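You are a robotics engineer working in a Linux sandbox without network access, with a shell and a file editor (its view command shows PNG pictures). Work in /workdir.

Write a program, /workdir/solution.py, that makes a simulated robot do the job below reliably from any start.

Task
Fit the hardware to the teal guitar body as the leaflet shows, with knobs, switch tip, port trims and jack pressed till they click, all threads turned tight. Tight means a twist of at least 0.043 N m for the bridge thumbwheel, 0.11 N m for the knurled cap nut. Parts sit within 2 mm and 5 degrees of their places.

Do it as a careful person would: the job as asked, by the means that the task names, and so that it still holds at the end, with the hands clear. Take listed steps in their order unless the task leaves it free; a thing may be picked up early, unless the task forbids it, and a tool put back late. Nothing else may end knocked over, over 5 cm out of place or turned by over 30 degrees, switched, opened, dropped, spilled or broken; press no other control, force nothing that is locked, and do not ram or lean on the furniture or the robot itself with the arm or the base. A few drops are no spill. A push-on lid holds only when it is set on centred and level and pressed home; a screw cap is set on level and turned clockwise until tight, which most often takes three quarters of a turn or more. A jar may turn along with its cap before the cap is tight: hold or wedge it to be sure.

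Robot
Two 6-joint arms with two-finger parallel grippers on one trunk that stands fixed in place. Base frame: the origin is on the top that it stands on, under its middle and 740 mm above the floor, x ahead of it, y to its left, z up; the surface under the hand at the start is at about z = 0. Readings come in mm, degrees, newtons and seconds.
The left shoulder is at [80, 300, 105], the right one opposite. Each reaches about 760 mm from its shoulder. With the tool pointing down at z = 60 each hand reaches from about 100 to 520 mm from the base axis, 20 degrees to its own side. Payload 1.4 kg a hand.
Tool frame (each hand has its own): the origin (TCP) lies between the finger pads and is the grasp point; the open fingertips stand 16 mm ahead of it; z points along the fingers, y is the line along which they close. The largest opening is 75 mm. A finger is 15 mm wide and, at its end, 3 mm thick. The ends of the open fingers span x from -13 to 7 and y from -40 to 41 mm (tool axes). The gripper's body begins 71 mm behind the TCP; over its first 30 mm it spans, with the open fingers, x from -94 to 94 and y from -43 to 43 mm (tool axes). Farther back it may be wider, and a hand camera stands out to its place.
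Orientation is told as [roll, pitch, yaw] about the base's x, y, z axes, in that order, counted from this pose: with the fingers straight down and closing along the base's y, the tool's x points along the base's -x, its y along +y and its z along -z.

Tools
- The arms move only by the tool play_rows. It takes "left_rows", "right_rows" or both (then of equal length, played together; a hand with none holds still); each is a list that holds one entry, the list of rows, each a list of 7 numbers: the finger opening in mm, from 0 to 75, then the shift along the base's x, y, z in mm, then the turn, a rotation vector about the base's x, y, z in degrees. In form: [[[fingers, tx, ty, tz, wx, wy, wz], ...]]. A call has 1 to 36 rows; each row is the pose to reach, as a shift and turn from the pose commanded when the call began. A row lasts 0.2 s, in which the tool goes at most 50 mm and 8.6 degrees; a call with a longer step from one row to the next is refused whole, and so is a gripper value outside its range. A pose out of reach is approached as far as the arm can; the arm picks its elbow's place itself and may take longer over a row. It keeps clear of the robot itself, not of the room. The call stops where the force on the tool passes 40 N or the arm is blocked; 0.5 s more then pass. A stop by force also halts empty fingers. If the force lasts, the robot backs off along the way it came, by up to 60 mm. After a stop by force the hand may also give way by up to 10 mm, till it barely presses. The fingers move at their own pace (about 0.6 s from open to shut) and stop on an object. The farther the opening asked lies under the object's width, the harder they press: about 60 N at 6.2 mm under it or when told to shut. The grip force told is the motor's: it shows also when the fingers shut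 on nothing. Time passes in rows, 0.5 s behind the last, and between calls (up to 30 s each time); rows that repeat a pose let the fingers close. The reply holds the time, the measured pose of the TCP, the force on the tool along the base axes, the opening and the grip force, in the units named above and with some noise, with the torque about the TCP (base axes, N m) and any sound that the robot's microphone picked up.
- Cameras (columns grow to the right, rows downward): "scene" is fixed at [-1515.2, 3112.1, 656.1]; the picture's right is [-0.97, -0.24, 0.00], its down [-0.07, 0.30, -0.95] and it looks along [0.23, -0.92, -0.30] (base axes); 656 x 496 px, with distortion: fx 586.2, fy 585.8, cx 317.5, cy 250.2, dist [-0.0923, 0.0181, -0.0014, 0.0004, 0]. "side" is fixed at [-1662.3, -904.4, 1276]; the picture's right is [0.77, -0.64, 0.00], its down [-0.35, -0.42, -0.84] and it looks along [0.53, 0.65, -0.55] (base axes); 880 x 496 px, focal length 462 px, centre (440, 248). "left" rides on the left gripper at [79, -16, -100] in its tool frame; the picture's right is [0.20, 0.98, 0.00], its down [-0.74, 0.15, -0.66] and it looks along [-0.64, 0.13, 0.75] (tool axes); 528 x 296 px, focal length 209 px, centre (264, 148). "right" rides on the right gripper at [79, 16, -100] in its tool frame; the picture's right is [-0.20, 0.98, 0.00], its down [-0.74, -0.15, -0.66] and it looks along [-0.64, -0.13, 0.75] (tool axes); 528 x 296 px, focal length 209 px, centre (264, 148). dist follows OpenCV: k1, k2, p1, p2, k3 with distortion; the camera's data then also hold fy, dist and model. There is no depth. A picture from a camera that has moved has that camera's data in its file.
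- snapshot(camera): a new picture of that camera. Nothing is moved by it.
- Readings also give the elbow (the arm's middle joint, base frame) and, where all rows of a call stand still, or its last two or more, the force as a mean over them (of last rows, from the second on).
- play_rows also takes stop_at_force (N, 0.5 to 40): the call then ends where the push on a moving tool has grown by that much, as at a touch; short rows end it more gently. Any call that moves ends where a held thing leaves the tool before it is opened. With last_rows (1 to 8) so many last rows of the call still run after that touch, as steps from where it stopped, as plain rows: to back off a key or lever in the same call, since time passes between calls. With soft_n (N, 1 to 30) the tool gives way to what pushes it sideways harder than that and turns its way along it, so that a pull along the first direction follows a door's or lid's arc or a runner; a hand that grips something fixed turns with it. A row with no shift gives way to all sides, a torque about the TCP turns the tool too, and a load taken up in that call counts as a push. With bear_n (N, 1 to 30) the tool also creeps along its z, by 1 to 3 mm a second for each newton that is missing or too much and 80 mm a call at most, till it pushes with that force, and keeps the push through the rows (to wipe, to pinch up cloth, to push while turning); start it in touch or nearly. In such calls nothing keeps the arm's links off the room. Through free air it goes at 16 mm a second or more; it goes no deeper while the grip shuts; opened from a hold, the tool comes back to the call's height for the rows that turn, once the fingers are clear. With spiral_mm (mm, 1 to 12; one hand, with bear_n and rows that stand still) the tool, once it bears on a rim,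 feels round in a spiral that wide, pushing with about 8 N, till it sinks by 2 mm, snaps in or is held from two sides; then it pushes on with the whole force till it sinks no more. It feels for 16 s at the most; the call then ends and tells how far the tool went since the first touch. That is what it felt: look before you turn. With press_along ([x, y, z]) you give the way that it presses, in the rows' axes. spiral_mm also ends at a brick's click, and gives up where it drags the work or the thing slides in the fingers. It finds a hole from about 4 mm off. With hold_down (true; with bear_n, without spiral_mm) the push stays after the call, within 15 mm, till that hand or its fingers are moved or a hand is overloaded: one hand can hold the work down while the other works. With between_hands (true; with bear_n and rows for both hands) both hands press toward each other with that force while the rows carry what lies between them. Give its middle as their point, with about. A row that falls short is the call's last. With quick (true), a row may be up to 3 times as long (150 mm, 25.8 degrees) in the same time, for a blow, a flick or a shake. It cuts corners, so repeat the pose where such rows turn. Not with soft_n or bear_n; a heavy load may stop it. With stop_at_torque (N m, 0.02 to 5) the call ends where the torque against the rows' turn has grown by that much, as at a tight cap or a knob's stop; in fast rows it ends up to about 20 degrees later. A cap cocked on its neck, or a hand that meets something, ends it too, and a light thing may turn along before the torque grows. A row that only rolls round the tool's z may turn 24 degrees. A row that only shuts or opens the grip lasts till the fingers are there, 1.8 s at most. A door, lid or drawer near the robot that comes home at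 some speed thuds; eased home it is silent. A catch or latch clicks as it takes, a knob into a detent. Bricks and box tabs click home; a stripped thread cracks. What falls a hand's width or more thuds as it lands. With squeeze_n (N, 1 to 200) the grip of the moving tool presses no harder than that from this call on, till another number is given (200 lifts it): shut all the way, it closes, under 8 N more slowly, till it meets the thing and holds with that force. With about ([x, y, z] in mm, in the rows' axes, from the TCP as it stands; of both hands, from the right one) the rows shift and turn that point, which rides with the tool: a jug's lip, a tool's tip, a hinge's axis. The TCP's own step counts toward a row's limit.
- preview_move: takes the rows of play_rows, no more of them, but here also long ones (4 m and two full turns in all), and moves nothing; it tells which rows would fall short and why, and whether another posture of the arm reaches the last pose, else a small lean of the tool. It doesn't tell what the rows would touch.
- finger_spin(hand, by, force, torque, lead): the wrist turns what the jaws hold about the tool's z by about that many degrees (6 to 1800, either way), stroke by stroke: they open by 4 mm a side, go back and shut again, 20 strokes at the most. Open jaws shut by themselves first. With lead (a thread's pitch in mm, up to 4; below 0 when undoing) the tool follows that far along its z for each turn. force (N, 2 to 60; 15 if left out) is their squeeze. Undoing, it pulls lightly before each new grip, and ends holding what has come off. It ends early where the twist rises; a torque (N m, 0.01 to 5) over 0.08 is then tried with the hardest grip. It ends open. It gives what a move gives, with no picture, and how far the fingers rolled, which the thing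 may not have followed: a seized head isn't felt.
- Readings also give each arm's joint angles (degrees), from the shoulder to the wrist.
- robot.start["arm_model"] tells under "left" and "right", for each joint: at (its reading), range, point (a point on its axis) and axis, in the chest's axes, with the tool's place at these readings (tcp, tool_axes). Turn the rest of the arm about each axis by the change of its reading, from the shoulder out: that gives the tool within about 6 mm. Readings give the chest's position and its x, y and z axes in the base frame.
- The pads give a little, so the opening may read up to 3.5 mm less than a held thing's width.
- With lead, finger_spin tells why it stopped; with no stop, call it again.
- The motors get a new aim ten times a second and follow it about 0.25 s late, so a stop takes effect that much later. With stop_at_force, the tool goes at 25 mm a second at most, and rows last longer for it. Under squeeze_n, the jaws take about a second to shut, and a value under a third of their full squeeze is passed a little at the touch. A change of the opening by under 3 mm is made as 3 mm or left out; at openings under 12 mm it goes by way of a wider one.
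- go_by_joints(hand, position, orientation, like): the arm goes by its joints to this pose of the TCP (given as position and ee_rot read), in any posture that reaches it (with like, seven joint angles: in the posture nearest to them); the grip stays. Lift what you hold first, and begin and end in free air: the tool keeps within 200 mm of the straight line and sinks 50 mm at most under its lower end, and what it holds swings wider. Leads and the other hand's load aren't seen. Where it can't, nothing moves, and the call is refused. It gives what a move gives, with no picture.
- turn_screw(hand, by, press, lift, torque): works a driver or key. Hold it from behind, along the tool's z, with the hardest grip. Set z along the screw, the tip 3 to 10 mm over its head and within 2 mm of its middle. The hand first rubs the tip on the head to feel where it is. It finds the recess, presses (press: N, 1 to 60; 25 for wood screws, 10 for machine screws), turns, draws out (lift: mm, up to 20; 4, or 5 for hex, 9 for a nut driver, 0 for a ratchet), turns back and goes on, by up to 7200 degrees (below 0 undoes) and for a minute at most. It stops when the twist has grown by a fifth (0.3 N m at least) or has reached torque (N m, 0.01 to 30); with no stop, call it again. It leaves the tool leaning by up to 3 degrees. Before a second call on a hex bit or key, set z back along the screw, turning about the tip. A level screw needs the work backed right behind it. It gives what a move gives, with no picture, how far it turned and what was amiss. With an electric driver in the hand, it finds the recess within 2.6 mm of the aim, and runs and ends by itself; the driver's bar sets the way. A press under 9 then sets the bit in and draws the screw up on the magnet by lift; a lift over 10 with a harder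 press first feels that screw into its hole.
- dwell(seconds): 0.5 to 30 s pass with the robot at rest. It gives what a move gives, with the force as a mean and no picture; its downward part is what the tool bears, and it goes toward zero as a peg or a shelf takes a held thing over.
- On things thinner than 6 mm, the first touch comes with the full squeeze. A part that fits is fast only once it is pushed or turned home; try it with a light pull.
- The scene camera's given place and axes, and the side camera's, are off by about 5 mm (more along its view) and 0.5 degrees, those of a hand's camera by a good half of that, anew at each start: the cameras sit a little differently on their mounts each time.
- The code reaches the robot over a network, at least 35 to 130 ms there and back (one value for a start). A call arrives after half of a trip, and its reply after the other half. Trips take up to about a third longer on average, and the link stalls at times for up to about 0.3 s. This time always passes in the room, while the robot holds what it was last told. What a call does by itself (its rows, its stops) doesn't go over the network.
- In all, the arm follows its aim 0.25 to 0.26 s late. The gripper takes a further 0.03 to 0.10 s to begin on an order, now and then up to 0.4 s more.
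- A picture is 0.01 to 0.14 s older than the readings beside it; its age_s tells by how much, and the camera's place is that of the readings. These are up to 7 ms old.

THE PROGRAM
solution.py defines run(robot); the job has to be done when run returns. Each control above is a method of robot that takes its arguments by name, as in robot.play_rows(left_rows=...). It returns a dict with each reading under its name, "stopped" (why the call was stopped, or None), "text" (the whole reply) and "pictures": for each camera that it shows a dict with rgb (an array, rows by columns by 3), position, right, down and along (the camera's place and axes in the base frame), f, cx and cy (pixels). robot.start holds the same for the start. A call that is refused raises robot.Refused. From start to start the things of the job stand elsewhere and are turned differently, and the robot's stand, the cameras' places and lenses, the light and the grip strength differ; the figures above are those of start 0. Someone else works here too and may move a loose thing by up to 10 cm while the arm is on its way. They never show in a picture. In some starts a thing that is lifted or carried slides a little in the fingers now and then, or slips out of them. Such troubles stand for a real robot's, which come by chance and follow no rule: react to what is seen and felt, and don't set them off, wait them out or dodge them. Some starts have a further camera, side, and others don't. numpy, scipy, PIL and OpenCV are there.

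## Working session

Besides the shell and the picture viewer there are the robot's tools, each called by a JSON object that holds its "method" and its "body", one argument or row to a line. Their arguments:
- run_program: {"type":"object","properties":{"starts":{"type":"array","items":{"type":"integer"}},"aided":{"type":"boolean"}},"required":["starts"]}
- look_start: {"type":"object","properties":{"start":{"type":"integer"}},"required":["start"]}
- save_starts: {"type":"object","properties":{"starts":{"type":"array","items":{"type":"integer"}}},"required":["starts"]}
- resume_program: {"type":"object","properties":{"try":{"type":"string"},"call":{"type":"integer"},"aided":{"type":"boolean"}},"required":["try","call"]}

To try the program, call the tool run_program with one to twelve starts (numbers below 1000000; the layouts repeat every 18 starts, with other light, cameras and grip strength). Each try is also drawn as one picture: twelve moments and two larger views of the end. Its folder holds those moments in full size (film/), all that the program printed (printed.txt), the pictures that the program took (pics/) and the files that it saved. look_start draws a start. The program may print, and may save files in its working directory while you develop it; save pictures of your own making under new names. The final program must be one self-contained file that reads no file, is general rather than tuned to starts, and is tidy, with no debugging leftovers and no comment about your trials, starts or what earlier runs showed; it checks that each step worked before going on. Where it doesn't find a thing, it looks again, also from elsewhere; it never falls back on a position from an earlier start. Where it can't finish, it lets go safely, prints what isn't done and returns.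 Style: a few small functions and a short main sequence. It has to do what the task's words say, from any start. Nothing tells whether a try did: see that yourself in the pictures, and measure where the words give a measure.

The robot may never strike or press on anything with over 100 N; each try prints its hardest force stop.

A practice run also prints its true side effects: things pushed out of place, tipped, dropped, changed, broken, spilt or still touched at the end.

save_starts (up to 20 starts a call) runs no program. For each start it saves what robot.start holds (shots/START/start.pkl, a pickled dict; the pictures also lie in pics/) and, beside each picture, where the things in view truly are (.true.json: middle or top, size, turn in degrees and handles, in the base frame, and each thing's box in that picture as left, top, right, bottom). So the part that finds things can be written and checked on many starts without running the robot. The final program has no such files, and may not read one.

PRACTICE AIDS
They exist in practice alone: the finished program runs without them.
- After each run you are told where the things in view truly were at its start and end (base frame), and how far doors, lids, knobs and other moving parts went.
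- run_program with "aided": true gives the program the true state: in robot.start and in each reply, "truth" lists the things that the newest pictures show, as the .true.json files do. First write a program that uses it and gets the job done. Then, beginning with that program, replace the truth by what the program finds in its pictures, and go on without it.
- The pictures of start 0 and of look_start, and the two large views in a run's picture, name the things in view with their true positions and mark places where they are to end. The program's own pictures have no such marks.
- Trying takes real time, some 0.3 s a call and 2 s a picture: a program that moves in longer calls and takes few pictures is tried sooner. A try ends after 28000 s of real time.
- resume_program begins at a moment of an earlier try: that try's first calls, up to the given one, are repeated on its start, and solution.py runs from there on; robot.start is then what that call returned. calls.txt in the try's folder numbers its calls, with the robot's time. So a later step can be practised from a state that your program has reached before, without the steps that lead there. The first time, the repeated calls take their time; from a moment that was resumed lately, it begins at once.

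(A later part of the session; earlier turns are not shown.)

```bash
cd /workdir && cat src/p1_geo.py src/p2_shapes.py
```

```text
"""Fits the hardware to the teal guitar body, in the order of the leaflet.

Lengths are in mm, angles in degrees, poses are 4 x 4 matrices. The world frame is the base frame.
Only the hand cameras are used.
"""
import copy
from dataclasses import dataclass, field

import cv2
import numpy as np
from numpy.linalg import inv
from scipy.linalg import block_diag
from scipy.spatial.transform import Rotation


class Trouble(Exception):
    """A step did not work."""


# ------------------------------------------------------------------------------------ poses

def pose(shift=(0, 0, 0), turn=(0, 0, 0)):
    """The pose of a shift and a rotation vector."""
    T = np.eye(4)
    T[:3, :3] = cv2.Rodrigues(np.radians(np.asarray(turn, float)))[0]
    T[:3, 3] = shift
    return T


def flat(x=0, y=0, z=0, yaw=0):
    return pose((x, y, z), (0, 0, yaw))


def twist(T):
    """Shift and rotation vector of a pose."""
    return np.concatenate([T[..., :3, 3], Rotation.from_matrix(T[..., :3, :3]).as_rotvec(degrees=True)], -1)


def adjoint(T):
    """The matrix that takes small twists from a pose's own axes to those that it is given in."""
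    A = np.zeros(T.shape[:-2] + (6, 6))
    A[..., :3, :3] = A[..., 3:, 3:] = T[..., :3, :3]
    A[..., :3, 3:] = np.radians(np.cross(T[..., :3, 3:], T[..., :3, :3], axis=-2))
    return A


def carry(T, points):
    """Points moved by a pose, or by each of a row of poses."""
    return np.asarray(points, float) @ T[..., :3, :3].swapaxes(-1, -2) + (T[:, None] if T.ndim > 2 else T)[..., :3, 3]


def step_to(A, B):
    """Shift and turn from pose A to pose B, in the axes that both are given in."""
    return np.r_[B[:3, 3] - A[:3, 3], twist(B @ inv(A))[3:]]


def stepped(T, step):
    out = pose(turn=step[3:]) @ T
    out[:3, 3] = T[:3, 3] + step[:3]
    return out


def yaw_of(T):
    return np.degrees(np.arctan2(T[1, 0], T[0, 0]))


def tilt_of(T):
    return np.degrees(np.arccos(np.clip(T[..., 2, 2], -1, 1)))


def norm(v):
    return np.linalg.norm(v, axis=-1)


def ramp(value, zero, one):
    return np.clip((value - zero) / (one - zero), 0, 1)


def raised_to(points, z):
    return np.concatenate([points, np.full(points.shape[:-1] + (1,), z)], -1)


def grid(*axes):
    return np.stack(np.meshgrid(*axes, indexing='ij'), -1).reshape(-1, len(axes))


# ------------------------------------------------------------------------------------ kinematics

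DOWN = pose(turn=(0, 180, 0))
SHOULDERS = {'left': flat(60, 300, 105), 'right': flat(60, -300, 105)}
LOWEST = np.array([-148, -88, 22, -88, -88, -118])
HIGHEST = np.array([148, 118, 175, 88, 88, 118])
LINKS = ((0, 0, 0), (20, 0, 0), (0, 0, 264), (245, 0, 60), (0, 0, -74), (0, 0, 0))
AXES = np.eye(3)[[2, 1, 1, 1, 0, 2]]
UPRIGHT = np.array([0, 0, 90, 90, 0, 0])
WRIST_TO_TOOL = flat(-44, 0, -166.3) @ DOWN


def chain(joints):
    """Poses of the six links and of the tool, seen from the shoulder, for rows of joint angles."""
    angles = np.radians(np.atleast_2d(joints) - UPRIGHT)
    frames, T = [], np.eye(4)
    for link, axis, angle in zip(LINKS, AXES, angles.T[:, :, None, None]):
        cross = np.cross(np.eye(3), axis)
        joint = np.tile(pose(link), (len(angle), 1, 1))
        joint[:, :3, :3] += np.sin(angle) * cross + (1 - np.cos(angle)) * cross @ cross
        T = T @ joint
        frames.append(T)
    return frames + [T @ WRIST_TO_TOOL]


def solve_joints(tools):
    """Joint angles for tool poses seen from the shoulder; where the arm is too short, it is stretched."""
    x, y, z, _ = np.moveaxis(tools @ inv(WRIST_TO_TOOL), (-2, -1), (0, 1))
    swing = np.arctan2(y[3], x[3])
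    x, y = x * np.cos(swing) + y * np.sin(swing), y * np.cos(swing) - x * np.sin(swing)
    pitch = np.arctan2(x[2], z[2])
    out, up = x[3] + 74 * np.sin(pitch) - 20, z[3] + 74 * np.cos(pitch)
    upper, fore = 264, np.hypot(245, 60)
    bend = np.arccos(np.clip((out ** 2 + up ** 2 - upper ** 2 - fore ** 2) / (2 * upper * fore), -1, 1))
    shoulder = np.arctan2(out, up) - np.arctan2(fore * np.sin(bend), upper + fore * np.cos(bend))
    elbow = bend + np.arctan2(60, 245)
    return np.degrees(np.stack([swing, shoulder, elbow, pitch + np.pi - shoulder - elbow,
                                -np.arcsin(np.clip(y[2], -1, 1)), np.arctan2(y[0], y[1])], -1))


def room_in(joints):
    """How far the joints are from their nearest limit."""
    return np.minimum(joints - LOWEST, HIGHEST - joints).min(-1)


def aimed(place, heading, tilt, bank=0):
    """The tool at a place, leaning by tilt toward heading, where its camera then looks too."""
    return flat(*place, heading) @ pose(turn=(0, -tilt, 0)) @ pose(turn=(bank, 0, 0)) @ DOWN


# ------------------------------------------------------------------------------------ shapes

# An edge's tone: how its inside differs from its outside in log brightness, redness and blueness.
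ANY, LIGHT, DARK, GOLD, WARM, COOL = range(6)
TONES = np.array([(0, 0, 0), (1, -0.5, 0.5), (-1, -1, 1), (0, 0.3, -0.7), (0, 0.7, 0), (0.3, -1, 1)])
GLARE = np.array([0.3, -0.6, 0])


@dataclass
class Piece:
    """A convex solid or a flat mark. Its outline in a picture is an edge, unless tone is None."""
    points: np.ndarray
    tone: int
    solid: bool = True


def block(x, y, half_x, half_y, corner, profile, tone):
    """A box with round corners; profile lists heights, or (height, inset) pairs."""
    rings, arc = [], np.linspace(0, 90, 4 if corner < 4 else 8)
    angles = np.radians(np.concatenate([arc + 90 * k for k in range(4)]))
    signs = np.repeat([(1, 1), (-1, 1), (-1, -1), (1, -1)], len(arc), axis=0)
    for level in profile:
        z, inset = level if isinstance(level, tuple) else (level, 0)
        ring = ((x, y) + signs * (half_x - corner, half_y - corner)
                + (corner - inset) * np.c_[np.cos(angles), np.sin(angles)])
        rings.append(np.c_[ring, np.full(len(ring), z)])
    return Piece(np.vstack(rings), tone, len(profile) > 1)


def drum(x, y, radius, profile, tone):
    return block(x, y, radius, radius, radius, profile, tone)


def poles(tone):
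    return [drum(x, y, 2.5, [22.3], tone) for x, y in grid([-9.5, 9.5], np.arange(-2.5, 3) * 10.1)]


def trim(radius):
    return [drum(0, 0, radius, [12, 13.5, (15, 1.5)], GOLD), drum(0, 0, radius - 3.4, [(0, 1), 1.5, 12], GOLD),
            drum(0, 0, radius - 5.6, [15], DARK)]


def sunk(shape, level):
    """What shows of a shape that is sunk into a surface at this height."""
    return [Piece(np.maximum(piece.points, (-999, -999, level)), piece.tone, piece.solid)
            for piece in shape if piece.points[:, 2].max() > level]


@dataclass
class Grip:
    """Where the fingertips go on a part at rest, and how wide it is there; heading 0 closes along y."""
    point: tuple
    heading: float
    width: float
    cost: float = 0


@dataclass(eq=False)
class Kind:
    """A sort of thing. It looks the same in so many turns about its z axis."""
    name: str
    shape: list
    turns: int
    grips: list = field(default_factory=list)

    def __post_init__(self):
        self.points = np.vstack([piece.points for piece in self.shape])
        self.height, self.radius = self.points[:, 2].max(), norm(self.points[:, :2]).max()


ROUND = 24
BODY_TOP = 38
CAVITIES = [(0, 0), (0, -84)]
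SLOT, JACK_HOLE = (-95.1, 48), (-137.1, 63)
LARGE_PORT, SMALL_PORTS = (108.1, 26), [(116.1, 65.1), (93.1, -18)]
POSTS, STUDS = [(37, 45), (-37, 45)], [(42, 100), (-42, 100)]
SHAFTS, LEVER = [(0, y) for y in (63, 32, 1, -30)], (0, -61)
OUTLINE = np.array([(129, -182), (110, -195), (-31, -183), (-98, -137), (-151, 6), (-160, 47), (-160, 74),
                    (-153, 103), (-138, 130), (-116, 151), (-92, 163), (-56, 171), (38, 172), (114, 154),
                    (140, 138), (157, 119), (172, 85), (173, 45), (135, -167)])

BODY = Kind('guitar body', [
    *[block(*at, 35.7, 20, 3, [0], WARM) for at in CAVITIES], block(*SLOT, 12.8, 75.6, 5, [0], WARM),
    *[drum(*at, 12.3, [0], WARM) for at in SMALL_PORTS], drum(*LARGE_PORT, 16.3, [0], WARM),
    drum(*JACK_HOLE, 7.6, [0], ANY),
    *[drum(*at, 6.1, [0, 2.2], WARM) for at in POSTS], *[drum(*at, 2.1, [2.2, 20], None) for at in POSTS],
    *[drum(*at, 7.1, [0, 3.3], WARM) for at in STUDS], *[drum(*at, 3, [3.3, 20], None) for at in STUDS],
    Piece(np.array([(*at, z) for at in OUTLINE for z in (-BODY_TOP, -0.1)]), None)], 1)
BOARD = Kind('peg board', [block(0, 0, 20, 125, 1, [0, 14], GOLD), drum(0, 100, 7.5, [14], DARK)], 1)
PICKUP_GRIPS = [Grip((0, 0, 14), 90, 38), Grip((0, 0, 14), 0, 70, 60)]
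BLACK = Kind('black pickup', [block(0, 0, 18.8, 34.8, 6, [1, 22], DARK), *poles(LIGHT)], 2, PICKUP_GRIPS)
SILVER = Kind('silver pickup', [block(0, 0, 19, 35, 4.5, [0, 22], COOL), block(0, 0, 18.7, 34.7, 4.5, [22], LIGHT),
                                *poles(DARK)], 2, PICKUP_GRIPS)
RING = Kind('pickup ring', [block(0, 0, 23, 45.5, 3, [0, 8], LIGHT), block(0, 0, 19.6, 35.6, 2, [8], DARK)], 2,
            [Grip((0, 0, 2), 90, 46)])
TAILPIECE = Kind('tailpiece', [block(0, 0, 9, 51, 9, [0, 8.5], COOL), block(0, 0, 7.8, 30.5, 1.5, [8.5, 10.5, (12, 1.4)], COOL),
                               *[drum(0, y, 3, [8.5], DARK) for y in (42, -42)]], 2, [Grip((0, 0, 2), 90, 18)])
BRIDGE = Kind('bridge', [block(0, 0, 6.5, 43.5, 6.5, [0, 8], GOLD), block(0, 0, 3, 29, 1, [8, 12], None),
                         *[drum(0, y, 2.4, [8], DARK) for y in (37, -37)]], 2, [Grip((0, 0, 2), 90, 13)])
PANEL = Kind('control panel', [
    block(0, 0, 17.5, 88, 17.5, [19, 20.5], COOL), block(0, 0, 11, 73, 5, [0, 19], None),
    *[drum(*at, 3, [22.5, 33.5, (35, 1.5)], GOLD) for at in SHAFTS], *[drum(*at, 6, [20.5, 22.5], DARK) for at in SHAFTS],
    drum(*LEVER, 7.5, [20.5, 22.5], DARK), drum(*LEVER, 3.4, [22.5, 28], ANY), drum(*LEVER, 1.7, [28, 37], None)], 1,
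    [Grip((*SHAFTS[2], 24), heading, 6) for heading in range(0, 360, 30)])
KNOB = Kind('knob', [drum(0, 0, 9.5, [0, 16, (18, 1.2)], DARK)], ROUND, [Grip((0, 0, 6), 0, 19)])
NUT = Kind('cap nut', [drum(0, 0, 8, [0, 12.5, (14, 1)], COOL), drum(0, 0, 7, [14], ANY)], ROUND, [Grip((0, 0, 4), 0, 16)])
WHEEL = Kind('thumbwheel', [drum(0, 0, 9, [0, 6], GOLD), drum(0, 0, 2.7, [6], DARK), drum(0, 0, 8.7, [6], ANY)], ROUND,
             [Grip((0, 0, 1), 0, 18)])
TIP = Kind('switch tip', [drum(0, 0, 4.9, [(0, 0.5), 10, (13.5, 0.3), (16, 2), (17, 3.5)], GOLD)], ROUND,
           [Grip((0, 0, 4), 0, 10)])
JACK = Kind('jack', [drum(0, 0, 7.5, [(0, 0.8), 1.5, 21.2], COOL), drum(0, 0, 11, [21.2, 23.5], COOL),
                     drum(0, 0, 7.6, [23.5, 29.5], COOL), drum(0, 0, 3, [29.5], DARK)], ROUND, [Grip((0, 0, 18), 0, 22)])
LARGE_TRIM = Kind('large port trim', trim(19.5), ROUND, [Grip((0, 0, 9), 0, 39)])
SMALL_TRIM = Kind('small port trim', trim(15.5), ROUND, [Grip((0, 0, 9), 0, 31)])
PEGS = [(kind, flat(0, y, 20)) for kind, y in zip((WHEEL, WHEEL, NUT, NUT, TIP), range(-100, 100, 40))]
COLOURS = {BOARD: (0.45, 0.24, -0.38), BLACK: (-0.57, 0.04, -0.04), SILVER: (0.25, 0.06, -0.07), RING: (0.2, 0.15, -0.2),
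           TAILPIECE: (0.33, 0.05, -0.08), BRIDGE: (0.34, 0.17, -0.5), PANEL: (0.33, 0.04, -0.07), KNOB: (-0.6, 0.11, -0.08),
           NUT: (0.15, 0.1, -0.1), WHEEL: (0.4, 0.2, -0.5), TIP: (0.2, 0.43, -0.75), JACK: (0.1, 0.09, -0.09),
           LARGE_TRIM: (0, 0.15, -0.38), SMALL_TRIM: (0, 0.15, -0.38)}
STOCK = {BOARD: 1, BLACK: 1, SILVER: 1, RING: 2, TAILPIECE: 1, BRIDGE: 1, PANEL: 1, KNOB: 4, JACK: 1,
         LARGE_TRIM: 1, SMALL_TRIM: 2}


@dataclass(eq=False)
class Rest:
    """A way in which a kind of thing lies on the bench, with the grips that it then offers."""
    kind: Kind
    pose: np.ndarray
    turns: int
    grips: list


UPRIGHTS = {kind: Rest(kind, np.eye(4), kind.turns, kind.grips) for kind in (*STOCK, NUT, WHEEL, TIP)}
LYING_JACK = Rest(JACK, flat(z=9.6) @ pose(turn=(0, 80, 0)) @ flat(z=-15), 1,
                  [Grip((7.2, 0, 5.5), heading, 22) for heading in (0, 180)])
RESTS = [*UPRIGHTS.values(), LYING_JACK]

# A finger in sections across z; each has its corners on the camera's side and on the far side.
FINGER = np.array([[(5.9, 0, 14.3), (5.9, 3, 14.3), (-6.3, 0, 14.3), (-6.3, 3, 14.3)],
                   [(5.8, 0, -11.2), (5.8, 7.3, -11.2), (-27.4, 0.6, -11.2), (-27.4, 7.3, -11.2)],
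                   [(5.8, 3.1, -55), (5.8, 25.5, -55), (-69.6, 3.9, -55), (-69.6, 15, -55)]])
FINGERTIP = 16


def hand_shape(gap):
    """The fingers and the palm, as the hand's camera sees them."""
    finger, root = FINGER + (0, gap / 2, 0), grid([-70, 8], gap / 2 + np.array([3, 29]), [-53, -75])
    return [*[Piece(np.vstack(finger[k:k + 2]) * (1, side, 1), DARK) for side in (1, -1) for k in (0, 1)],
            *[Piece(root * (1, side, 1), None) for side in (1, -1)], Piece(grid([-94, -3], [-62, 62], [-85, -61]), None)]


def finger_points(gap):
    """Points all over the fingers."""
    points = []
    for z in (FINGERTIP, 12, 7, 1, -6, -15, -27, -41, -55):
        near, far = np.transpose([np.interp(-z, -FINGER[:, 0, 2], c) for c in FINGER.reshape(3, 12).T]).reshape(2, 2, 3)
        points.append(np.linspace(near, far, 6).reshape(-1, 3) * (1, 1, 0) + (0, gap / 2, z))
    return np.vstack([np.vstack(points) * (1, side, 1) for side in (1, -1)])


def palm_points(side):
    """Points all over the gripper's body and its camera, which sits to one side."""
    across = side + np.linspace(-22, 22, 4)
    return np.vstack([grid(np.linspace(-94, 10, 7), np.linspace(-45, 45, 7), [-65, -100]),
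                      grid([30, 55], across, [-100]), grid([80, 98], across, [-86]), grid([113], across, [-103, -125]),
                      grid([-80, -44, -8], [-35, 0, 35], [-130, -165, -200])])
```

```bash
cd /workdir && cat src/p3_vision.py src/p4_gauge.py
```

```text
# ------------------------------------------------------------------------------------ pictures

BENCH_HUE, TEAL_HUE = np.array([0.22, -0.19]), np.array([-0.48, -0.04])


def log_colour(rgb):
    """Log brightness, redness and blueness."""
    red, green, blue = np.moveaxis(np.log(np.maximum(rgb, 0) + 6), -1, 0)
    return np.stack([(red + green) / 2, red - green, blue - green], -1)


def sample(image, pixels):
    pixels = (pixels - 0.5).astype(np.float32)
    return cv2.remap(image, pixels[..., 0], pixels[..., 1], cv2.INTER_LINEAR, borderMode=cv2.BORDER_REPLICATE)


def hull_of(pixels):
    return cv2.convexHull(pixels.astype(np.float32))[:, 0]


def within(polygon, pixels, margin):
    """Which pixels lie within margin of a convex polygon."""
    sides = np.roll(polygon, -1, 0) - polygon
    out = np.c_[sides[:, 1], -sides[:, 0]] / np.maximum(norm(sides), 1e-9)[:, None]
    return (pixels @ out.T - (polygon * out).sum(1) < margin).all(1)


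def paint(image, pixels, value, margin=0):
    """Fills the convex hull of pixels, and a margin around it."""
    hull = ((hull_of(pixels.clip(-9000, 9000)) - 0.5) * 8).astype(np.int32)
    cv2.fillConvexPoly(image, hull, value, shift=3)
    if margin:
        cv2.polylines(image, [hull], True, value, 2 * margin - 1, shift=3)


def clearness(contrast, tones):
    """From 0 to 1: how well a step in log colour, inside less outside, passes for an edge of a tone."""
    strength = norm(contrast * (1, 1.5, 1.2))
    signed = np.where(tones == ANY, strength * 0.7, (contrast * TONES[tones]).sum(-1))
    signed = np.where(tones == GOLD, np.maximum(signed, contrast @ GLARE), signed)
    return np.tanh(np.maximum(signed - 0.02, 0) / 0.14)


class View:
    """A picture with its camera's pose in the world; hidden marks the pixels to leave out.

    Its methods take models: lists of (shape, pose) pairs, the upper ones first.
    """

    def __init__(self, picture, camera):
        self.camera = camera
        self.f, self.centre = picture['f'], np.array([picture['cx'], picture['cy']])
        rgb = picture['rgb']
        if picture.get('dist') is not None:
            lens, even = (np.array([[self.f, 0, picture['cx']], [0, fy, picture['cy']], [0, 0, 1]])
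                          for fy in (picture.get('fy', self.f), self.f))
            rgb = cv2.undistort(rgb, lens, np.array(picture['dist'], float), None, even)
        self.rgb = cv2.GaussianBlur(rgb.astype(np.float32), (0, 0), 0.5)
        self.size = np.array(rgb.shape[1::-1])
        self.hidden = np.zeros(rgb.shape[:2], np.uint8)
        self.colour = log_colour(self.rgb)

    def balance(self, cast):
        """Takes out exposure and colour cast, by the bench top and the guitar's lacquer; gives the cast."""
        pixels = grid(np.arange(4, self.size[0], 6), np.arange(4, self.size[1], 6))
        ground = self.on_level(pixels, 20)[:, :2]
        near = (norm(ground - self.camera[:2, 3]) < 400) & (ground[:, 0] > 0) & (ground[:, 0] < 580)
        colours = self.at(self.colour, pixels[near & self.shows(pixels)])
        off = np.vstack([colours - (0, *BENCH_HUE), colours - (0, *TEAL_HUE)])
        for width in (0.2, 0.14, 0.1, 0.07):
            alike = off[norm(off[:, 1:] - cast[1:]) < width]
            if len(alike) > 60:
                cast = np.median(alike, 0)
        self.colour = self.colour - np.float32(cast)
        return cast

    def project(self, points):
        local = carry(inv(self.camera), points)
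        return self.centre + self.f * local[..., :2] / np.maximum(local[..., 2:], 5)

    def depth(self, points):
        return carry(inv(self.camera), points)[..., 2]

    def on_level(self, pixels, z):
        """The points at height z that pixels show."""
        rays = raised_to((pixels - self.centre) / self.f, 1) @ self.camera[:3, :3].T
        return self.camera[:3, 3] + rays * (z - self.camera[2, 3]) / np.minimum(rays[..., 2:], -1e-3)

    def at(self, image, pixels):
        column, row = np.moveaxis(np.clip(pixels, 0, self.size - 1).astype(int), -1, 0)
        return image[row, column]

    def shows(self, pixels, border=3):
        return ((pixels > border) & (pixels < self.size - border)).all(-1) & (self.at(self.hidden, pixels) == 0)

    def shadow(self, model, margin):
        """The pixels that the solids of a model cover."""
        mask = np.zeros_like(self.hidden)
        for shape, T in model:
            for points in (carry(T, piece.points) for piece in shape if piece.solid):
                if self.depth(points).max() > 5:
                    paint(mask, self.project(points), 1, margin)
        return mask

    def behind(self, model, margin=2):
        """A copy of this view that leaves out what a model covers."""
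        other = copy.copy(self)
        other.hidden = self.hidden | self.shadow(model, margin)
        return other

    def bare(self):
        """The pixels that show the bench top: those that look like the bench around them."""
        colour = cv2.GaussianBlur(self.colour, (0, 0), 0.6)
        off = colour - np.float32((0, *BENCH_HUE))
        bare = (norm(off[..., 1:]) < 0.09) & (off[..., 0] < 0.3) & (off[..., 0] > -1) & (self.hidden == 0)
        for width in (61, 41, 25):
            weight = cv2.erode(bare.astype(np.float32), None)[..., None] + 1e-4
            around = cv2.blur(off * weight, (width, width)) / cv2.blur(weight, (width, width))[..., None]
            around *= cv2.blur(weight, (width, width))[..., None] > 0.02
            odd = off - around
            bare = ((norm(odd[..., 1:] * (1, 0.8)) < 0.075) & (odd[..., 0] < 0.2) & (odd[..., 0] > -0.4)
                    & (norm(off[..., 1:]) < 0.16) & (self.hidden == 0))
        return bare

    def teal(self):
        return norm(self.colour[..., 1:] - TEAL_HUE) < 0.25

    def edges(self, model, spacing=1.6):
        """Points along the visible edges of a model: places, pixels, outward normals and tones."""
        found, nearer = [np.zeros((0, 8))], []
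        for shape, T in model:
            eye = carry(inv(T), self.camera[:3, 3])
            for piece in sorted(shape, key=lambda p: (abs(eye[2] - p.points[:, 2].mean()), p.solid)):
                points = carry(T, piece.points)
                if not (piece.solid or eye[2] > piece.points[0, 2]) or self.depth(points).min() < 10:
                    continue
                pixels = self.project(points)
                order = cv2.convexHull(pixels.astype(np.float32), returnPoints=False).ravel()
                box = pixels.min(0), pixels.max(0)
                if len(order) < 3 or (box[0] > self.size).any() or (box[1] < 0).any():
                    continue
                if piece.tone is not None:
                    rows = self.along(points[order], pixels[order], spacing, piece.tone)
                    for hull, least, most in nearer:
                        if (least < box[1]).all() and (most > box[0]).all():
                            rows = rows[~within(hull, rows[:, 3:5], 1.0)]
                    found.append(rows)
                if piece.solid:
                    nearer.append((pixels[order], *box))
        rows = np.vstack(found)
        rows = rows[self.shows(rows[:, 3:5])]
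        return rows[:, :3], rows[:, 3:5], rows[:, 5:7], rows[:, 7].astype(int)

    def along(self, points, pixels, spacing, tone):
        sides = np.roll(pixels, -1, 0) - pixels
        ends = np.r_[0, np.cumsum(norm(sides))]
        at = np.linspace(0, ends[-1], int(np.clip(ends[-1] / spacing, 4, 300)), endpoint=False)
        side = np.searchsorted(ends, at, 'right').clip(1, len(sides)) - 1
        length = np.maximum(norm(sides)[side], 1e-9)[:, None]
        places = points[side] + (np.roll(points, -1, 0) - points)[side] * (at - ends[side])[:, None] / length
        return np.c_[places, self.project(places), sides[side, ::-1] * (1, -1) / length, np.full(len(at), tone)]

    def nearest_edges(self, pixels, normals, tones, reach):
        """For each edge point, how far along its normal the picture's edge lies, and how clear it is."""
        steps = np.arange(-reach - 2, reach + 2.1, 0.5)
        line = pixels[:, None] + steps[:, None] * normals[:, None]
        aside = 0.6 * normals[:, None, ::-1] * (1, -1)
        profile = (sample(self.rgb, line + aside) + sample(self.rgb, line - aside)) / 2
        slope = norm(profile[:, 5:-3] - profile[:, 3:-5])
        colour = log_colour(profile)
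        clear = clearness(colour[:, 2:-6] - colour[:, 6:-2], tones[:, None])[:, 1:-1]
        before, peak, after = slope[:, :-2], slope[:, 1:-1], slope[:, 2:]
        score = clear * (peak >= np.maximum(before, after)) * np.exp(-0.5 * (steps[5:-5] / reach) ** 2)
        best = np.arange(len(pixels)), score.argmax(1)
        between = 0.25 * (before - after)[best] / np.minimum((before - 2 * peak + after)[best], -1e-6)
        return steps[5:-5][best[1]] + between.clip(-0.3, 0.3), clear[best] * (score[best] > 0)


def moved(move, model):
    return [(shape, move @ T) for shape, T in model]


@dataclass
class Match:
    """move brings a model to where a picture shows it; support is the share of its edges found.

    certainty is the inverse covariance of the camera's pose against the model, in the camera's axes.
    """
    move: np.ndarray
    support: float = 0.0
    count: int = 0
    certainty: np.ndarray = None


def fit(view, model, frame, spread, reaches=(4, 2.5, 1.5, 1.5), start=np.eye(4)):
    """Fits a model to a picture by its edges, beginning with the move start.

    spread tells how far it may lie off, as shifts along and turns about the axes of frame.
    """
    state, prior = np.r_[twist(inv(frame) @ start @ frame), 0], np.diag(1 / np.r_[spread, 0.15] ** 2)
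    for reach in reaches:
        now = frame @ pose(state[:3], state[3:6])
        places, pixels, normals, tones = view.edges(moved(now @ inv(frame), model))
        if len(places) < 8:
            return Match(np.eye(4))
        offsets, clear = view.nearest_edges(pixels, normals, tones, reach)
        local = carry(inv(view.camera), places)
        pull = np.c_[normals, -(normals * local[:, :2]).sum(1) / local[:, 2]] * view.f / local[:, 2:]
        pull = pull @ view.camera[:3, :3].T
        slopes = np.c_[pull @ frame[:3, :3], np.radians(np.cross(places - now[:3, 3], pull) @ frame[:3, :3]),
                       np.ones(len(pull))]
        change = np.zeros(7)
        for width in (reach / 2, reach / 3, reach / 4, reach / 4):
            misses = offsets - state[6] - slopes @ change
            weights = 3 * clear / (1 + (misses / width) ** 2) ** 2
            hold = slopes.T @ (slopes * weights[:, None])
            change += np.linalg.solve(hold + prior, slopes.T @ (weights * misses) - prior @ (state + change))
        state += change
    certainty = hold[:6, :6] - np.outer(hold[6, :6], hold[6, :6]) / (hold[6, 6] + prior[6, 6])
    lever = adjoint(inv(pose(now[:3, 3] - frame[:3, 3]) @ frame) @ view.camera)
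    return Match(frame @ pose(state[:3], state[3:6]) @ inv(frame), np.mean(clear * (abs(misses) < 0.8)), len(places),
                 lever.T @ certainty @ lever)


def slide(view, model, pivot, reach):
    """Slides a model over the picture by up to reach pixels; gives the level move that fits best."""
    _, pixels, normals, tones = view.edges(model, spacing=2.5)
    if len(pixels) < 8:
        return np.eye(4)
    pick = slice(None, None, len(pixels) // 120 + 1)
    shifts = grid(*[np.linspace(-reach, reach, min(2 * reach + 1, 31))] * 2)
    at, out = pixels[pick] + shifts[:, None], 1.1 * normals[pick]
    clear = clearness(sample(view.colour, at - out) - sample(view.colour, at + out), tones[pick])
    scores = (clear * view.shows(at)).mean(1) * (1 - 0.1 * (norm(shifts) / reach) ** 2)
    pixel = np.median(pixels, 0)
    return pose(view.on_level(pixel + shifts[scores.argmax()], pivot[2]) - view.on_level(pixel, pivot[2]))


# ------------------------------------------------------------------------------------ calibration

def gravity_torques(joints):
    """Roughly what the arm's own weight puts on each joint, in N m."""
    frames = chain(joints)
    torques = np.zeros((len(frames[0]), 6))
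    for link, mass, centre in ((2, 1.5, (140, 0, 50)), (3, 0.9, (0, 0, -50)), (5, 0.7, (-10, 0, -85))):
        place = frames[link][:, :3] @ np.r_[centre, 1]
        for joint in range(link + 1):
            moment = np.cross(place - frames[joint][:, :3, 3], (0, 0, -0.00981 * mass))
            torques[:, joint] += (moment * (frames[joint][:, :3, :3] @ AXES[joint])).sum(1)
    return torques


def bend_causes(joints, ways):
    """What a joint's error goes with: nothing, its load, the load's sign, its last way and its angle."""
    load, angle = gravity_torques(joints), np.radians(joints - (0, 20, 90, 50, 0, 0))
    return np.stack(np.broadcast_arrays(1, load, np.tanh(load / 0.2), ways, np.sin(angle), np.cos(angle) - 1), 1)


class Gauge:
    """Tells where an arm's tool and camera truly are at given joint readings.

    Six rows of its state weigh the causes of the joints' errors; the last two hold the errors of
    the shoulder's and of the camera's pose.
    """
    USUAL = np.array([[0] * 6, [0, 0.03, 0.07, 0.05, 0, 0], [0, 0.1, 0, 0.1, 0.15, 0],
                      [-0.07, -0.02, 0, 0, -0.04, -0.04], [0] * 6, [0] * 6, [0, 0, 0, 0, -0.4, 0], [0] * 6])
    SPREAD = np.array([[1, 1.5, 2, 3, 2.5, 3.5], [0.01, 0.04, 0.07, 0.1, 0.4, 0.4], [0.01, 0.1, 0.05, 0.12, 0.15, 0.3],
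                       [0.04, 0.03, 0.02, 0.02, 0.05, 0.04], [0.3] * 6, [0.3] * 6,
                       [12, 12, 8, 0.3, 0.4, 0.3], [2, 2, 5, 0.3, 0.3, 0.3]])
    NOISE = np.diag(np.repeat([0.3, 0.08], 3) ** 2)

    def __init__(self, shoulder, mount):
        self.shoulder, self.given_mount = shoulder, mount
        self.state, self.doubt = self.USUAL.copy(), np.diag(self.SPREAD.ravel() ** 2)
        self.sightings, self.finger_sightings = [], []

    @property
    def base(self):
        return self.shoulder @ pose(*self.state[6].reshape(2, 3))

    @property
    def mount(self):
        return self.given_mount @ pose(*self.state[7].reshape(2, 3))

    def bends(self, joints, ways):
        return (bend_causes(joints, ways) * self.state[:6]).sum(1)

    def frames(self, joints, ways=0):
        return self.base @ np.array(chain(joints + self.bends(joints, ways)))

    def joints_for(self, tools, ways=0):
        """The readings at which the tool truly has these poses."""
        true = np.atleast_2d(solve_joints(inv(self.base) @ tools))
        return true - self.bends(true - self.bends(true - self.state[0], ways), ways)

    def cameras(self, joints, ways):
        """The camera's poses at rows of readings, and how they move with the state."""
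        frames = self.frames(joints, ways)
        cameras = frames[-1] @ self.mount
        swings = np.einsum('jnab,jb->naj', adjoint(inv(cameras) @ frames[:6])[..., 3:], AXES)
        bends = swings[:, :, None] * bend_causes(joints, ways)[:, None]
        return cameras, np.concatenate([bends.reshape(-1, 6, 36), adjoint(inv(cameras) @ self.base),
                                        np.tile(np.eye(6), (len(cameras), 1, 1))], 2)

    def camera_doubt(self, joints):
        """How far the camera may be from where it is reckoned, as a distance and an angle."""
        slopes = self.cameras(joints, 0)[1]
        squares = ((slopes @ self.doubt) * slopes).sum(-1) + np.diag(self.NOISE)
        return np.sqrt(squares.reshape(-1, 2, 3).max(-1)).T.squeeze()

    def weight(self, match):
        """The square root of a match's certainty, less what the arm cannot repeat."""
        weight = match.certainty @ inv(np.eye(6) + self.NOISE @ match.certainty)
        values, vectors = np.linalg.eigh((weight + weight.T) / 2)
        return (vectors * np.sqrt(values.clip(0))).T

    def equations(self, sightings):
        """For each sighting: its place, its misses, and their slopes by the gauge and the place."""
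        if not sightings:
            return []
        places, *rest = zip(*sightings)
        joints, ways, seen, weights = map(np.array, rest)
        cameras, slopes = self.cameras(joints, ways)
        poses = np.array([place.pose for place in places])
        slopes = np.concatenate([slopes, -adjoint(inv(cameras) @ poses)[..., [0, 1, 2, 5]]], 2)
        return list(zip(places, np.einsum('nab,nb->na', weights, twist(inv(poses @ seen) @ cameras)), weights @ slopes))

    def surprise(self, sighting):
        """How far a sighting is from what was expected, in standard deviations."""
        place, misses, slopes = self.equations([sighting])[0]
        spread = slopes @ block_diag(self.doubt, place.doubt) @ slopes.T + np.eye(6)
        return np.sqrt(misses @ np.linalg.solve(spread, misses))


class Place:
    """The level pose of something that lies still; pictures refine its position and yaw.

    merit tells how sure it is what lies there.
    """
    SPREAD = np.array([40, 40, 0.15, 20])

    def __init__(self, level):
        self.first, self.state, self.doubt = level, np.zeros(4), np.diag(self.SPREAD ** 2)
        self.merit = 0.5

    @property
    def pose(self):
        return self.first @ flat(*self.state)


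def adjust(gauges, rounds=2):
    """Fits the gauges and the places to all sightings. Their doubts are reckoned from the first place."""
    places = list(dict.fromkeys(sighting[0] for gauge in gauges for sighting in gauge.sightings))
    parts = [*gauges, *places]
    columns = dict(zip(parts, np.split(np.arange(48 * len(gauges) + 4 * len(places)),
                                       np.cumsum([part.state.size for part in parts]))))
    prior = np.concatenate([part.SPREAD.ravel() for part in parts]) ** -2
    for _ in range(rounds):
        state = np.concatenate([(gauge.state - gauge.USUAL).ravel() for gauge in gauges] + [p.state for p in places])
        hold, pull = np.diag(prior), prior * state
        for gauge in gauges:
            equations = [(columns[gauge][42:], weight @ twist(inv(mount) @ gauge.mount), weight)
                         for mount, weight in gauge.finger_sightings]
            equations += [(np.r_[columns[gauge], columns[place]], misses, slopes)
                          for place, misses, slopes in gauge.equations(gauge.sightings)]
            for own, misses, slopes in equations:
                trust = 1 / (1 + misses @ misses / 12)
                hold[np.ix_(own, own)] += trust * slopes.T @ slopes
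                pull[own] += trust * slopes.T @ misses
        change = np.linalg.solve(hold, pull)
        for part, own in columns.items():
            part.state = part.state - change[own].reshape(part.state.shape)
    for place in places[:1]:
        hold[columns[place], columns[place]] += 100
    doubt = inv(hold)
    for part, own in columns.items():
        part.doubt = doubt[np.ix_(own, own)]
```

```bash
cd /workdir && cat src/p5_scene.py src/p6_arm.py
```

```text
# ------------------------------------------------------------------------------------ the bench

CORNER, EXTENT = np.array([-300, -1150]), np.array([1250, 2300])
FREE_RADIUS = 440
FIXTURES = [drum(0, 0, 55, [0, 60], None), drum(0, 0, 32, [0, 800], None),
            *[piece for y in (300, -300) for piece in (block(60, y, 40, 105, 5, [0, 25], None),
                                                       drum(60, y, 55, [0, 165], None))]]


def cells(size):
    """The middles of the bench's cells of this size, as rows along x."""
    return (CORNER + size * (grid(*map(np.arange, EXTENT // size)) + 0.5)).reshape(*EXTENT // size, 2)


def disc(radius):
    return cv2.getStructuringElement(cv2.MORPH_ELLIPSE, (2 * radius + 1,) * 2)


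class Terrain:
    """The heights of everything on the bench, with three widths of margin around it."""
    NARROW, WIDE, VERY_WIDE = range(3)

    def __init__(self, walls, solids):
        heights = np.kron(walls, np.ones((5, 5), np.float32))
        for points in sorted(solids, key=lambda points: points[:, 2].max()):
            paint(heights, (points[:, 1::-1] - CORNER[::-1]) / 2, float(points[:, 2].max()))
        heights = np.maximum(heights, np.kron(walls, np.ones((5, 5), np.float32)))
        self.maps = [cv2.dilate(heights, disc(radius)) for radius in (1, 4, 20)]

    def clearance(self, points, margin):
        """How high the lowest of each set of points is above what lies under it."""
        index = np.clip((points[..., :2] - CORNER) // 2, 0, EXTENT // 2 - 1).astype(int)
        return (points[..., 2] - self.maps[margin][index[..., 0], index[..., 1]]).min(-1)


@dataclass(eq=False)
class Thing:
    """Something on the bench. Things that ride on one another share a place; loose parts have a rest."""
    kind: Kind
    place: Place
    offset: np.ndarray
    rest: Rest = None
    shape: list = None

    @property
    def pose(self):
        return self.place.pose @ self.offset


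def model_of(things):
    things = sorted(things, key=lambda thing: thing.kind is BODY or -thing.pose[2, 3] - thing.kind.height)
    return [(thing.shape or thing.kind.shape, thing.pose) for thing in things]


def things_at(rest, level):
    """The thing that rests at a level pose, and what it carries."""
    place = Place(level)
    riders = [Thing(kind, place, offset, UPRIGHTS[kind]) for kind, offset in PEGS if rest.kind is BOARD]
    return [Thing(rest.kind, place, rest.pose, rest), *riders]


def match_model(view, model, frame, doubt, reach=10):
    """Finds a model near where it is expected, given the doubt about the camera's pose."""
    distance, angle = 3 * doubt
    start = slide(view, model, frame[:3, 3], int(min(reach + view.f * np.radians(angle), 36)))
    lever = distance + np.radians(angle) * norm(frame[:3, 3] - view.camera[:3, 3])
    spread = 10 + lever, 10 + lever, 1 + lever, 0.3 + angle, 0.3 + angle, 3 + angle
    return fit(view, model, frame, spread, (10, 7, 5, 3, 2, 1.5) if angle > 1.5 else (4, 3, 2, 1.5, 1.5), start)


def seek_body(view, doubt):
    """Finds the guitar body anywhere in a picture, by its openings; gives its pose and the match."""
    teal = view.teal() & (view.hidden == 0)
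    if teal.sum() < 1500:
        return np.eye(4), Match(np.eye(4))
    middle = view.on_level(np.median(np.argwhere(teal), 0)[::-1], BODY_TOP)
    pixels = view.project(middle + raised_to(grid(*[np.arange(-360, 361, 4)] * 2), 0))
    image = np.where(view.shows(pixels), view.at(teal, pixels) * 2 - 1, 0).astype(np.float32).reshape(181, 181)
    trials = []
    for yaw in range(0, 360, 6):
        pattern = np.zeros((101, 101), np.float32)
        for piece in BODY.shape[::-1]:
            if piece.tone is None or not piece.solid:
                paint(pattern, carry(flat(yaw=yaw), piece.points)[:, 1::-1] / 4 + 50.5, 0.3 if piece.solid else -1)
        _, score, _, at = cv2.minMaxLoc(cv2.matchTemplate(image, pattern, cv2.TM_CCORR))
        trials.append((score, flat(*middle + (4 * at[1] - 160, 4 * at[0] - 160, 0), yaw)))
    doubt = np.maximum(doubt, (1, 0.6))
    return max(((T, match_model(view, [(BODY.shape, T)], T, doubt)) for _, T in sorted(trials, key=lambda t: -t[0])[:3]),
               key=lambda found: found[1].support * min(found[1].count, 300))


def blobs(bare, view, known):
    """The outlines of the whole, unexplained patches on the bench top."""
    odd = cv2.morphologyEx((~bare).astype(np.uint8) & ~view.shadow(known, 2), cv2.MORPH_CLOSE, disc(1))
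    for outline in cv2.findContours(odd & ~view.hidden, cv2.RETR_EXTERNAL, cv2.CHAIN_APPROX_NONE)[0]:
        pixels = outline[:, 0] + 0.5
        if cv2.contourArea(outline) > 25 and view.shows(pixels[:, None] + grid((-1, 1), (-1, 1)), 1).all():
            yield hull_of((pixels[:, None] + grid((-0.2, 0.2), (-0.2, 0.2))).reshape(-1, 2))


def middle_of(hull):
    moments = cv2.moments(hull)
    return np.array([moments['m10'], moments['m01']]) / moments['m00']


def cover_with(view, hull, rest):
    """Lays a resting thing over a patch in all its turns; gives the overlaps and level poses, best first."""
    points = np.vstack([carry(thing.offset, thing.kind.points) for thing in things_at(rest, np.eye(4))])
    z, area, trials = points[:, 2].max() / 2, cv2.contourArea(hull), []
    middle = view.on_level(middle_of(hull), z)
    for yaw in np.arange(0, 360 / rest.turns, 5) if rest.turns < ROUND else [0]:
        level = flat(*middle[:2], 0, yaw)
        for _ in range(2):
            outline = hull_of(view.project(carry(level, points)))
            if not 0.4 < cv2.contourArea(outline) / area < 2.5:
                break
            level = pose(middle - view.on_level(middle_of(outline), z)) @ level
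        else:
            common = cv2.intersectConvexConvex(outline, hull)[0]
            trials.append((common / (area + cv2.contourArea(outline) - common), level))
    return sorted(trials, key=lambda trial: -trial[0])


def identify(view, hull, rests):
    """The things that a patch shows, or none."""
    best, found = 0.3, []
    if norm(view.on_level(middle_of(hull), 10) - view.camera[:3, 3]) > 520:
        return found
    patch = np.zeros_like(view.hidden)
    paint(patch, hull, 1)
    colour, glare = view.colour[patch > 0].mean(0), (view.rgb[patch > 0, 1] > 235).mean()
    for rest in rests:
        likeness = np.exp(-0.5 * norm((colour - COLOURS[rest.kind]) / (0.6, 0.2, 0.22 + glare)) ** 4)
        for overlap, level in cover_with(view, hull, rest)[:1] if likeness > best else []:
            for turn in (0, 180)[:(overlap > 0.5) * (1 + (rest.turns == 1))]:
                things = things_at(rest, level @ flat(yaw=turn))
                model = model_of(things)
                start = slide(view, model, level[:3, 3], 2 + int(np.sqrt(cv2.contourArea(hull)) * (1 - overlap)))
                match = fit(view, model, level, (9, 9, 0.01, 0.01, 0.01, 6), (4, 3, 2, 1.5), start)
                note('cand', rest.kind.name, rest.turns, level[:2, 3], overlap, match.support, match.count, likeness, colour)  # dev
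                if likeness * overlap * match.support > best:
                    best, found = likeness * overlap * match.support, things_at(rest, match.move @ things[0].place.pose)
                    found[0].place.merit = best
    return found


class Scene:
    """What is known of the bench: the things on it, and where its top is bare."""

    def __init__(self, gauges):
        self.gauges, self.things = gauges, []
        self.bare = np.zeros(EXTENT // 10, bool)

    def find(self, kind):
        return [thing for thing in self.things if thing.kind is kind]

    def lacking(self, kind):
        return len(self.find(kind)) < STOCK.get(kind, sum(rider is kind for rider, _ in PEGS))

    def group(self, place):
        return [thing for thing in self.things if thing.place is place]

    def without(self, view, place):
        """A view that leaves out all but what is at a place."""
        return view.behind(model_of(thing for thing in self.things if thing.place is not place))

    def sight(self, arm, view, place, level, match):
        """Takes in that a picture shows a place at match.move @ level; a place that has moved is renewed."""
        level = match.move @ level
        sighting = arm.joints, arm.ways, inv(level) @ view.camera, arm.gauge.weight(match)
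        surprise = arm.gauge.surprise((place, *sighting))
        note('sight', self.group(place)[-1].kind.name, match.support, match.count, surprise, step_to(place.pose, level))  # dev
        if surprise > 6:
            group, place = self.group(place), Place(flat(*level[:2, 3], place.first[2, 3], yaw_of(level)))
            for thing in group:
                thing.place = place
        arm.gauge.sightings.append((place, *sighting))
        return place

    def recognise(self, arm, view):
        """Finds the known things in a picture and refines the gauges by them; gives the places seen."""
        doubt, seen = arm.gauge.camera_doubt(arm.joints), []
        for place in dict.fromkeys(thing.place for thing in self.things):
            model, own = model_of(self.group(place)), self.without(view, place)
            large = model[-1][0] is BODY.shape
            if norm(place.pose[:3, 3] - view.camera[:3, 3]) > (650 if large else 480):
                continue
            if len(own.edges(model)[0]) >= (150 if large else 20):
                match = match_model(own, model, place.pose, doubt)
                if match.support > 0.45 and match.count >= (150 if large else 20):
                    seen.append(self.sight(arm, view, place, place.pose, match))
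                else:  # dev
                    note('unmatched', self.group(place)[-1].kind.name, match.support, match.count)  # dev
        if not any(body.place in seen for body in self.find(BODY)):
            level, match = seek_body(view, doubt)
            if match.support > 0.55 and match.count > 220:
                self.things += [] if self.find(BODY) else [Thing(BODY, Place(level), np.eye(4))]
                seen.append(self.sight(arm, view, self.find(BODY)[0].place, level, match))
        adjust(self.gauges)
        view.camera = arm.camera
        return seen

    def discover(self, arm, view, seen):
        """Forgets the things that are gone from a picture, and takes in those that are new in it."""
        doubt, bare = arm.gauge.camera_doubt(arm.joints), view.bare()
        if doubt[1] > 0.7:
            return
        for thing in [thing for thing in self.things if thing.rest and thing.place not in seen]:
            covered = view.shadow(model_of([thing]), 0) & ~view.hidden > 0
            if covered.sum() > 60 and bare[covered].mean() > 0.8:
                note('gone', thing.kind.name, thing.pose[:2, 3])  # dev
                self.things.remove(thing)
        known = model_of(thing for thing in self.things if thing.place in seen or thing.kind is BODY)
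        rests = [rest for rest in RESTS if rest.kind in STOCK or self.find(BOARD) and self.lacking(rest.kind)]
        for things in filter(None, (identify(view, hull, rests) for hull in blobs(bare, view, known))):
            place = things[0].place
            match = match_model(view, model_of(things), place.pose, doubt, 1)
            rivals = [thing for thing in self.things if thing.rest and thing.place not in seen
                      and norm(thing.place.pose[:2, 3] - place.pose[:2, 3]) < 30]
            for rival in rivals:
                rival.place.merit *= 0.9
            if match.support > 0.4 and all(rival.place.merit < place.merit for rival in rivals):
                note('new', things[0].kind.name, place.pose[:2, 3], yaw_of(place.pose), place.merit)  # dev
                self.things = [thing for thing in self.things if thing not in rivals] + things
                seen.append(self.sight(arm, view, place, place.pose, match))
        adjust(self.gauges, 1)
        points = raised_to(cells(10), 0)
        pixels = view.project(points)
        bare = cv2.erode(bare | view.shadow(model_of(self.things), 3), disc(1))
        self.bare |= view.shows(pixels) & (view.at(bare, pixels) > 0) & (view.depth(points) > 50) & (view.depth(points) < 650)

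    def islands(self):
        """The patches that were never seen bare, short of those too large for a part."""
        _, labels, sizes, _ = cv2.connectedComponentsWithStats(cv2.morphologyEx(
            (~self.bare).astype(np.uint8), cv2.MORPH_OPEN, np.ones((2, 2))), connectivity=4)
        return [cells(10)[labels == k] for k in range(1, len(sizes)) if max(sizes[k, 2:4]) < 34]

    def terrain(self, others=()):
        """Where the top was never seen bare, beyond the arms' free ground, something tall is assumed."""
        near = np.min([norm(cells(10) - shoulder[:2, 3]) for shoulder in SHOULDERS.values()], 0) < FREE_RADIUS
        unknown = cv2.medianBlur((~self.bare & ~near).astype(np.uint8), 5)
        walls = unknown * np.minimum(90 + 20 * cv2.distanceTransform(unknown, cv2.DIST_L2, 3), 300)
        solids = [carry(T, piece.points) for shape, T in [(FIXTURES, np.eye(4)), *model_of(self.things)]
                  for piece in shape if piece.solid]
        return Terrain(walls, [*solids, *others])


# ------------------------------------------------------------------------------------ the arms

def read_pose(reply, name):
    T = flat(*reply[name + '_position'])
    T[:3, :3] = Rotation.from_euler('xyz', reply[name + '_ee_rot'], degrees=True).as_matrix()
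    return T @ DOWN


def camera_pose(picture):
    T = flat(*picture['position'])
    T[:3, :3] = Rotation.from_matrix(np.array([picture[axis] for axis in ('right', 'down', 'along')]).T).as_matrix()
    return T


@dataclass
class Load:
    """A part in the hand; hold is its pose in the tool's frame."""
    kind: Kind
    hold: np.ndarray
    width: float


class Arm:
    """One arm. All poses that it takes and gives are true ones, as far as the gauge and the last look tell."""

    def __init__(self, robot, name):
        self.robot, self.name, self.side = robot, name, 1 if name == 'left' else -1
        mount = inv(read_pose(robot.start, name)) @ camera_pose(robot.start['pictures'][name])
        self.gauge = Gauge(SHOULDERS[name], mount)
        self.joints, self.ways, self.correction = np.zeros(6), np.zeros(6), np.eye(4)
        self.opening, self.load, self.cast = 75, None, np.array([4.75, 0, 0])
        self.take(robot.start)

    def take(self, reply):
        self.reading, self.gap = read_pose(reply, self.name), reply[self.name + '_finger_gap']
        self.force = np.array(reply[self.name + '_ft_force'])
        self.went_by(solve_joints(inv(self.gauge.shoulder) @ self.reading))

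    def went_by(self, joints):
        """Follows which side of its play each joint is on."""
        self.ways, self.joints = np.clip(self.ways + (joints - self.joints) / 0.12, -1, 1), joints

    @property
    def tool(self):
        return self.correction @ self.gauge.frames(self.joints, self.ways)[-1, 0]

    @property
    def camera(self):
        return self.tool @ self.gauge.mount

    @property
    def part(self):
        return self.tool @ self.load.hold

    def view(self):
        """A new picture, with the hand itself left out."""
        view = View(self.robot.snapshot(camera=self.name)['pictures'][self.name], self.camera)
        if len(self.gauge.finger_sightings) < 8 and not self.load:
            self.see_fingers(view)
        view = view.behind([(hand_shape(self.gap), self.tool)], 2 if self.gauge.finger_sightings else 8)
        self.cast = view.balance(self.cast)
        return view

    def see_fingers(self, view):
        """Learns how the camera sits on the hand."""
        model = [(hand_shape(self.gap), self.tool)]
        match = fit(view, model, view.camera, (3, 3, 5, 0.3, 0.3, 0.3), (9, 6, 4, 3, 2, 1.5))
        note('fingers', match.support, match.count, twist(inv(view.camera) @ match.move @ view.camera))  # dev
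        if match.support > 0.5:
            self.gauge.finger_sightings.append((inv(match.move @ self.tool) @ view.camera, self.gauge.weight(match)))
            adjust([self.gauge], 3)
            view.camera = self.camera

    def play(self, steps, **options):
        """Plays shifts and turns from where the tool is; gives the reply."""
        rows = [[float(self.opening), *map(float, step)] for step in steps]
        try:
            reply = self.robot.play_rows(**{self.name + '_rows': [rows]}, **options)
        except self.robot.Refused as refusal:
            raise Trouble(f'a move was refused: {refusal}') from refusal
        self.take(reply)
        return reply

    def steps_by(self, path):
        return [step_to(self.reading, T) for T in self.gauge.shoulder @ chain(path)[-1]]

    def joints_for(self, tools):
        """The readings at which the tool will have these poses when it comes straight from here."""
        tools = inv(self.correction) @ tools
        ways = np.clip(self.ways + (self.gauge.joints_for(tools, self.ways) - self.joints) / 0.12, -1, 1)
        return self.gauge.joints_for(tools, ways)

    def reach(self, tool, pace=12, **options):
        """Goes straight to a pose, by pace mm a row; gives the reply."""
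        joints = self.joints_for(tool)
        if room_in(joints)[0] < -1.5:
            raise Trouble('a pose is out of reach')
        step = self.steps_by(joints)[0]
        count = int(min(max(norm(step[:3]) / pace, norm(step[3:]) / 5), 34)) + 1
        return self.play([step * min(k / count, 1) for k in range(1, count + 2)], **options)

    def settle(self, tool, tolerance=0.5, tries=5):
        """Goes to a pose and corrects till it is there."""
        for _ in range(tries):
            miss = step_to(self.tool, tool)
            size = norm(miss * (1, 1, 0.6, 0.8, 0.8, 0.8))
            if size < tolerance:
                break
            self.check(self.reach(stepped(self.tool, miss * (1 if size > 2 else 0.7))))

    def grip(self, opening, **options):
        self.opening = opening
        return self.play([np.zeros(6)], **options)

    def check(self, reply):
        if reply['stopped']:
            raise Trouble(f"the {self.name} arm was stopped: {reply['stopped']}")

    def above(self, joints, height):
        """The posture higher up: straight up where the arm can, else by its shoulder."""
        joints = np.ravel(joints)
        tool = self.gauge.frames(joints)[-1, 0]
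        straight = self.gauge.joints_for(flat(z=height) @ tool)[0]
        lift = np.degrees(height / norm(tool[:2, 3] - self.gauge.shoulder[:2, 3]))
        return straight if room_in(straight) > 2 else joints - (0, lift, 0, 0, 0, 0)

    def clearances(self, terrain, joints, gap, margin=Terrain.NARROW, loaded=True):
        """How far the fingers with their load, and the rest of the arm, are above the terrain in each posture."""
        frames = self.gauge.frames(joints)
        fingers = finger_points(gap)
        if self.load and loaded:
            fingers = np.vstack([fingers, carry(self.load.hold, self.load.kind.points[::3])])
        links = np.concatenate([carry(frames[2], np.linspace(0, (245, 0, 60), 7)), carry(frames[4], [(0, 0, 0)])], 1)
        return (terrain.clearance(carry(frames[-1], fingers), margin),
                np.minimum(terrain.clearance(carry(frames[-1], palm_points(-16 * self.side)), Terrain.WIDE),
                           terrain.clearance(links, Terrain.VERY_WIDE) - 40))

    def path_to(self, terrain, goal, margin=25):
        """A way by the joints that keeps above the terrain, arching no higher than it has to."""
        along = np.linspace(0, 1, 80)[:, None]
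        for lift in (0, 5, 10, 16, 24, 35, 50):
            share = along if lift == 0 else along ** 2 * (3 - 2 * along)
            path = self.joints + share * (goal - self.joints)
            path[:, 1:2] -= lift * np.minimum(1.2 * np.sin(np.pi * along), 1)
            clear = np.minimum(*self.clearances(terrain, path, max(self.gap, self.opening), Terrain.WIDE))
            needed = np.minimum(margin, np.minimum(clear[0] + 150 * along, clear[-1] + 150 * (1 - along)) - 4)[:, 0]
            if (clear >= needed).all() and room_in(path[1:]).min() > -2:
                return path
        raise Trouble('no free way was found')

    def follow(self, path):
        """Moves along rows of joint angles."""
        tools = chain(path)[-1]
        steps = twist(inv(tools[:-1]) @ tools[1:])
        rows = np.r_[0, np.cumsum(np.maximum(norm(steps[:, :3]) / 36, norm(steps[:, 3:]) / 6.8) + 1e-6)]
        count = int(rows[-1]) + 3
        at = np.interp(np.arange(1, count + 1), [0, 2, count - 2, count], [0, 1, rows[-1] - 1, rows[-1]]
                       if count > 4 else np.array([0, 2, count - 2, count]) * rows[-1] / count)
        path = np.array([np.interp(at, rows, column) for column in path.T]).T
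        self.correction = np.eye(4)
        for part in np.array_split(path, count // 23 + 1):
            steps = self.steps_by(part)
            for joints in part[:-1]:
                self.went_by(joints)
            self.check(self.play(steps + steps[-1:]))

    def outlines(self):
        """The arm as solids that the other one has to keep off."""
        frames = self.gauge.frames(self.joints)[:, 0]
        box = grid(*[(-45, 45)] * 3)
        return [carry(frames[-1], np.vstack([palm_points(0), finger_points(75)])),
                *[np.vstack([a[:3, 3] + box, b[:3, 3] + box]) for a, b in zip(frames[1:4], frames[2:5])]]
```

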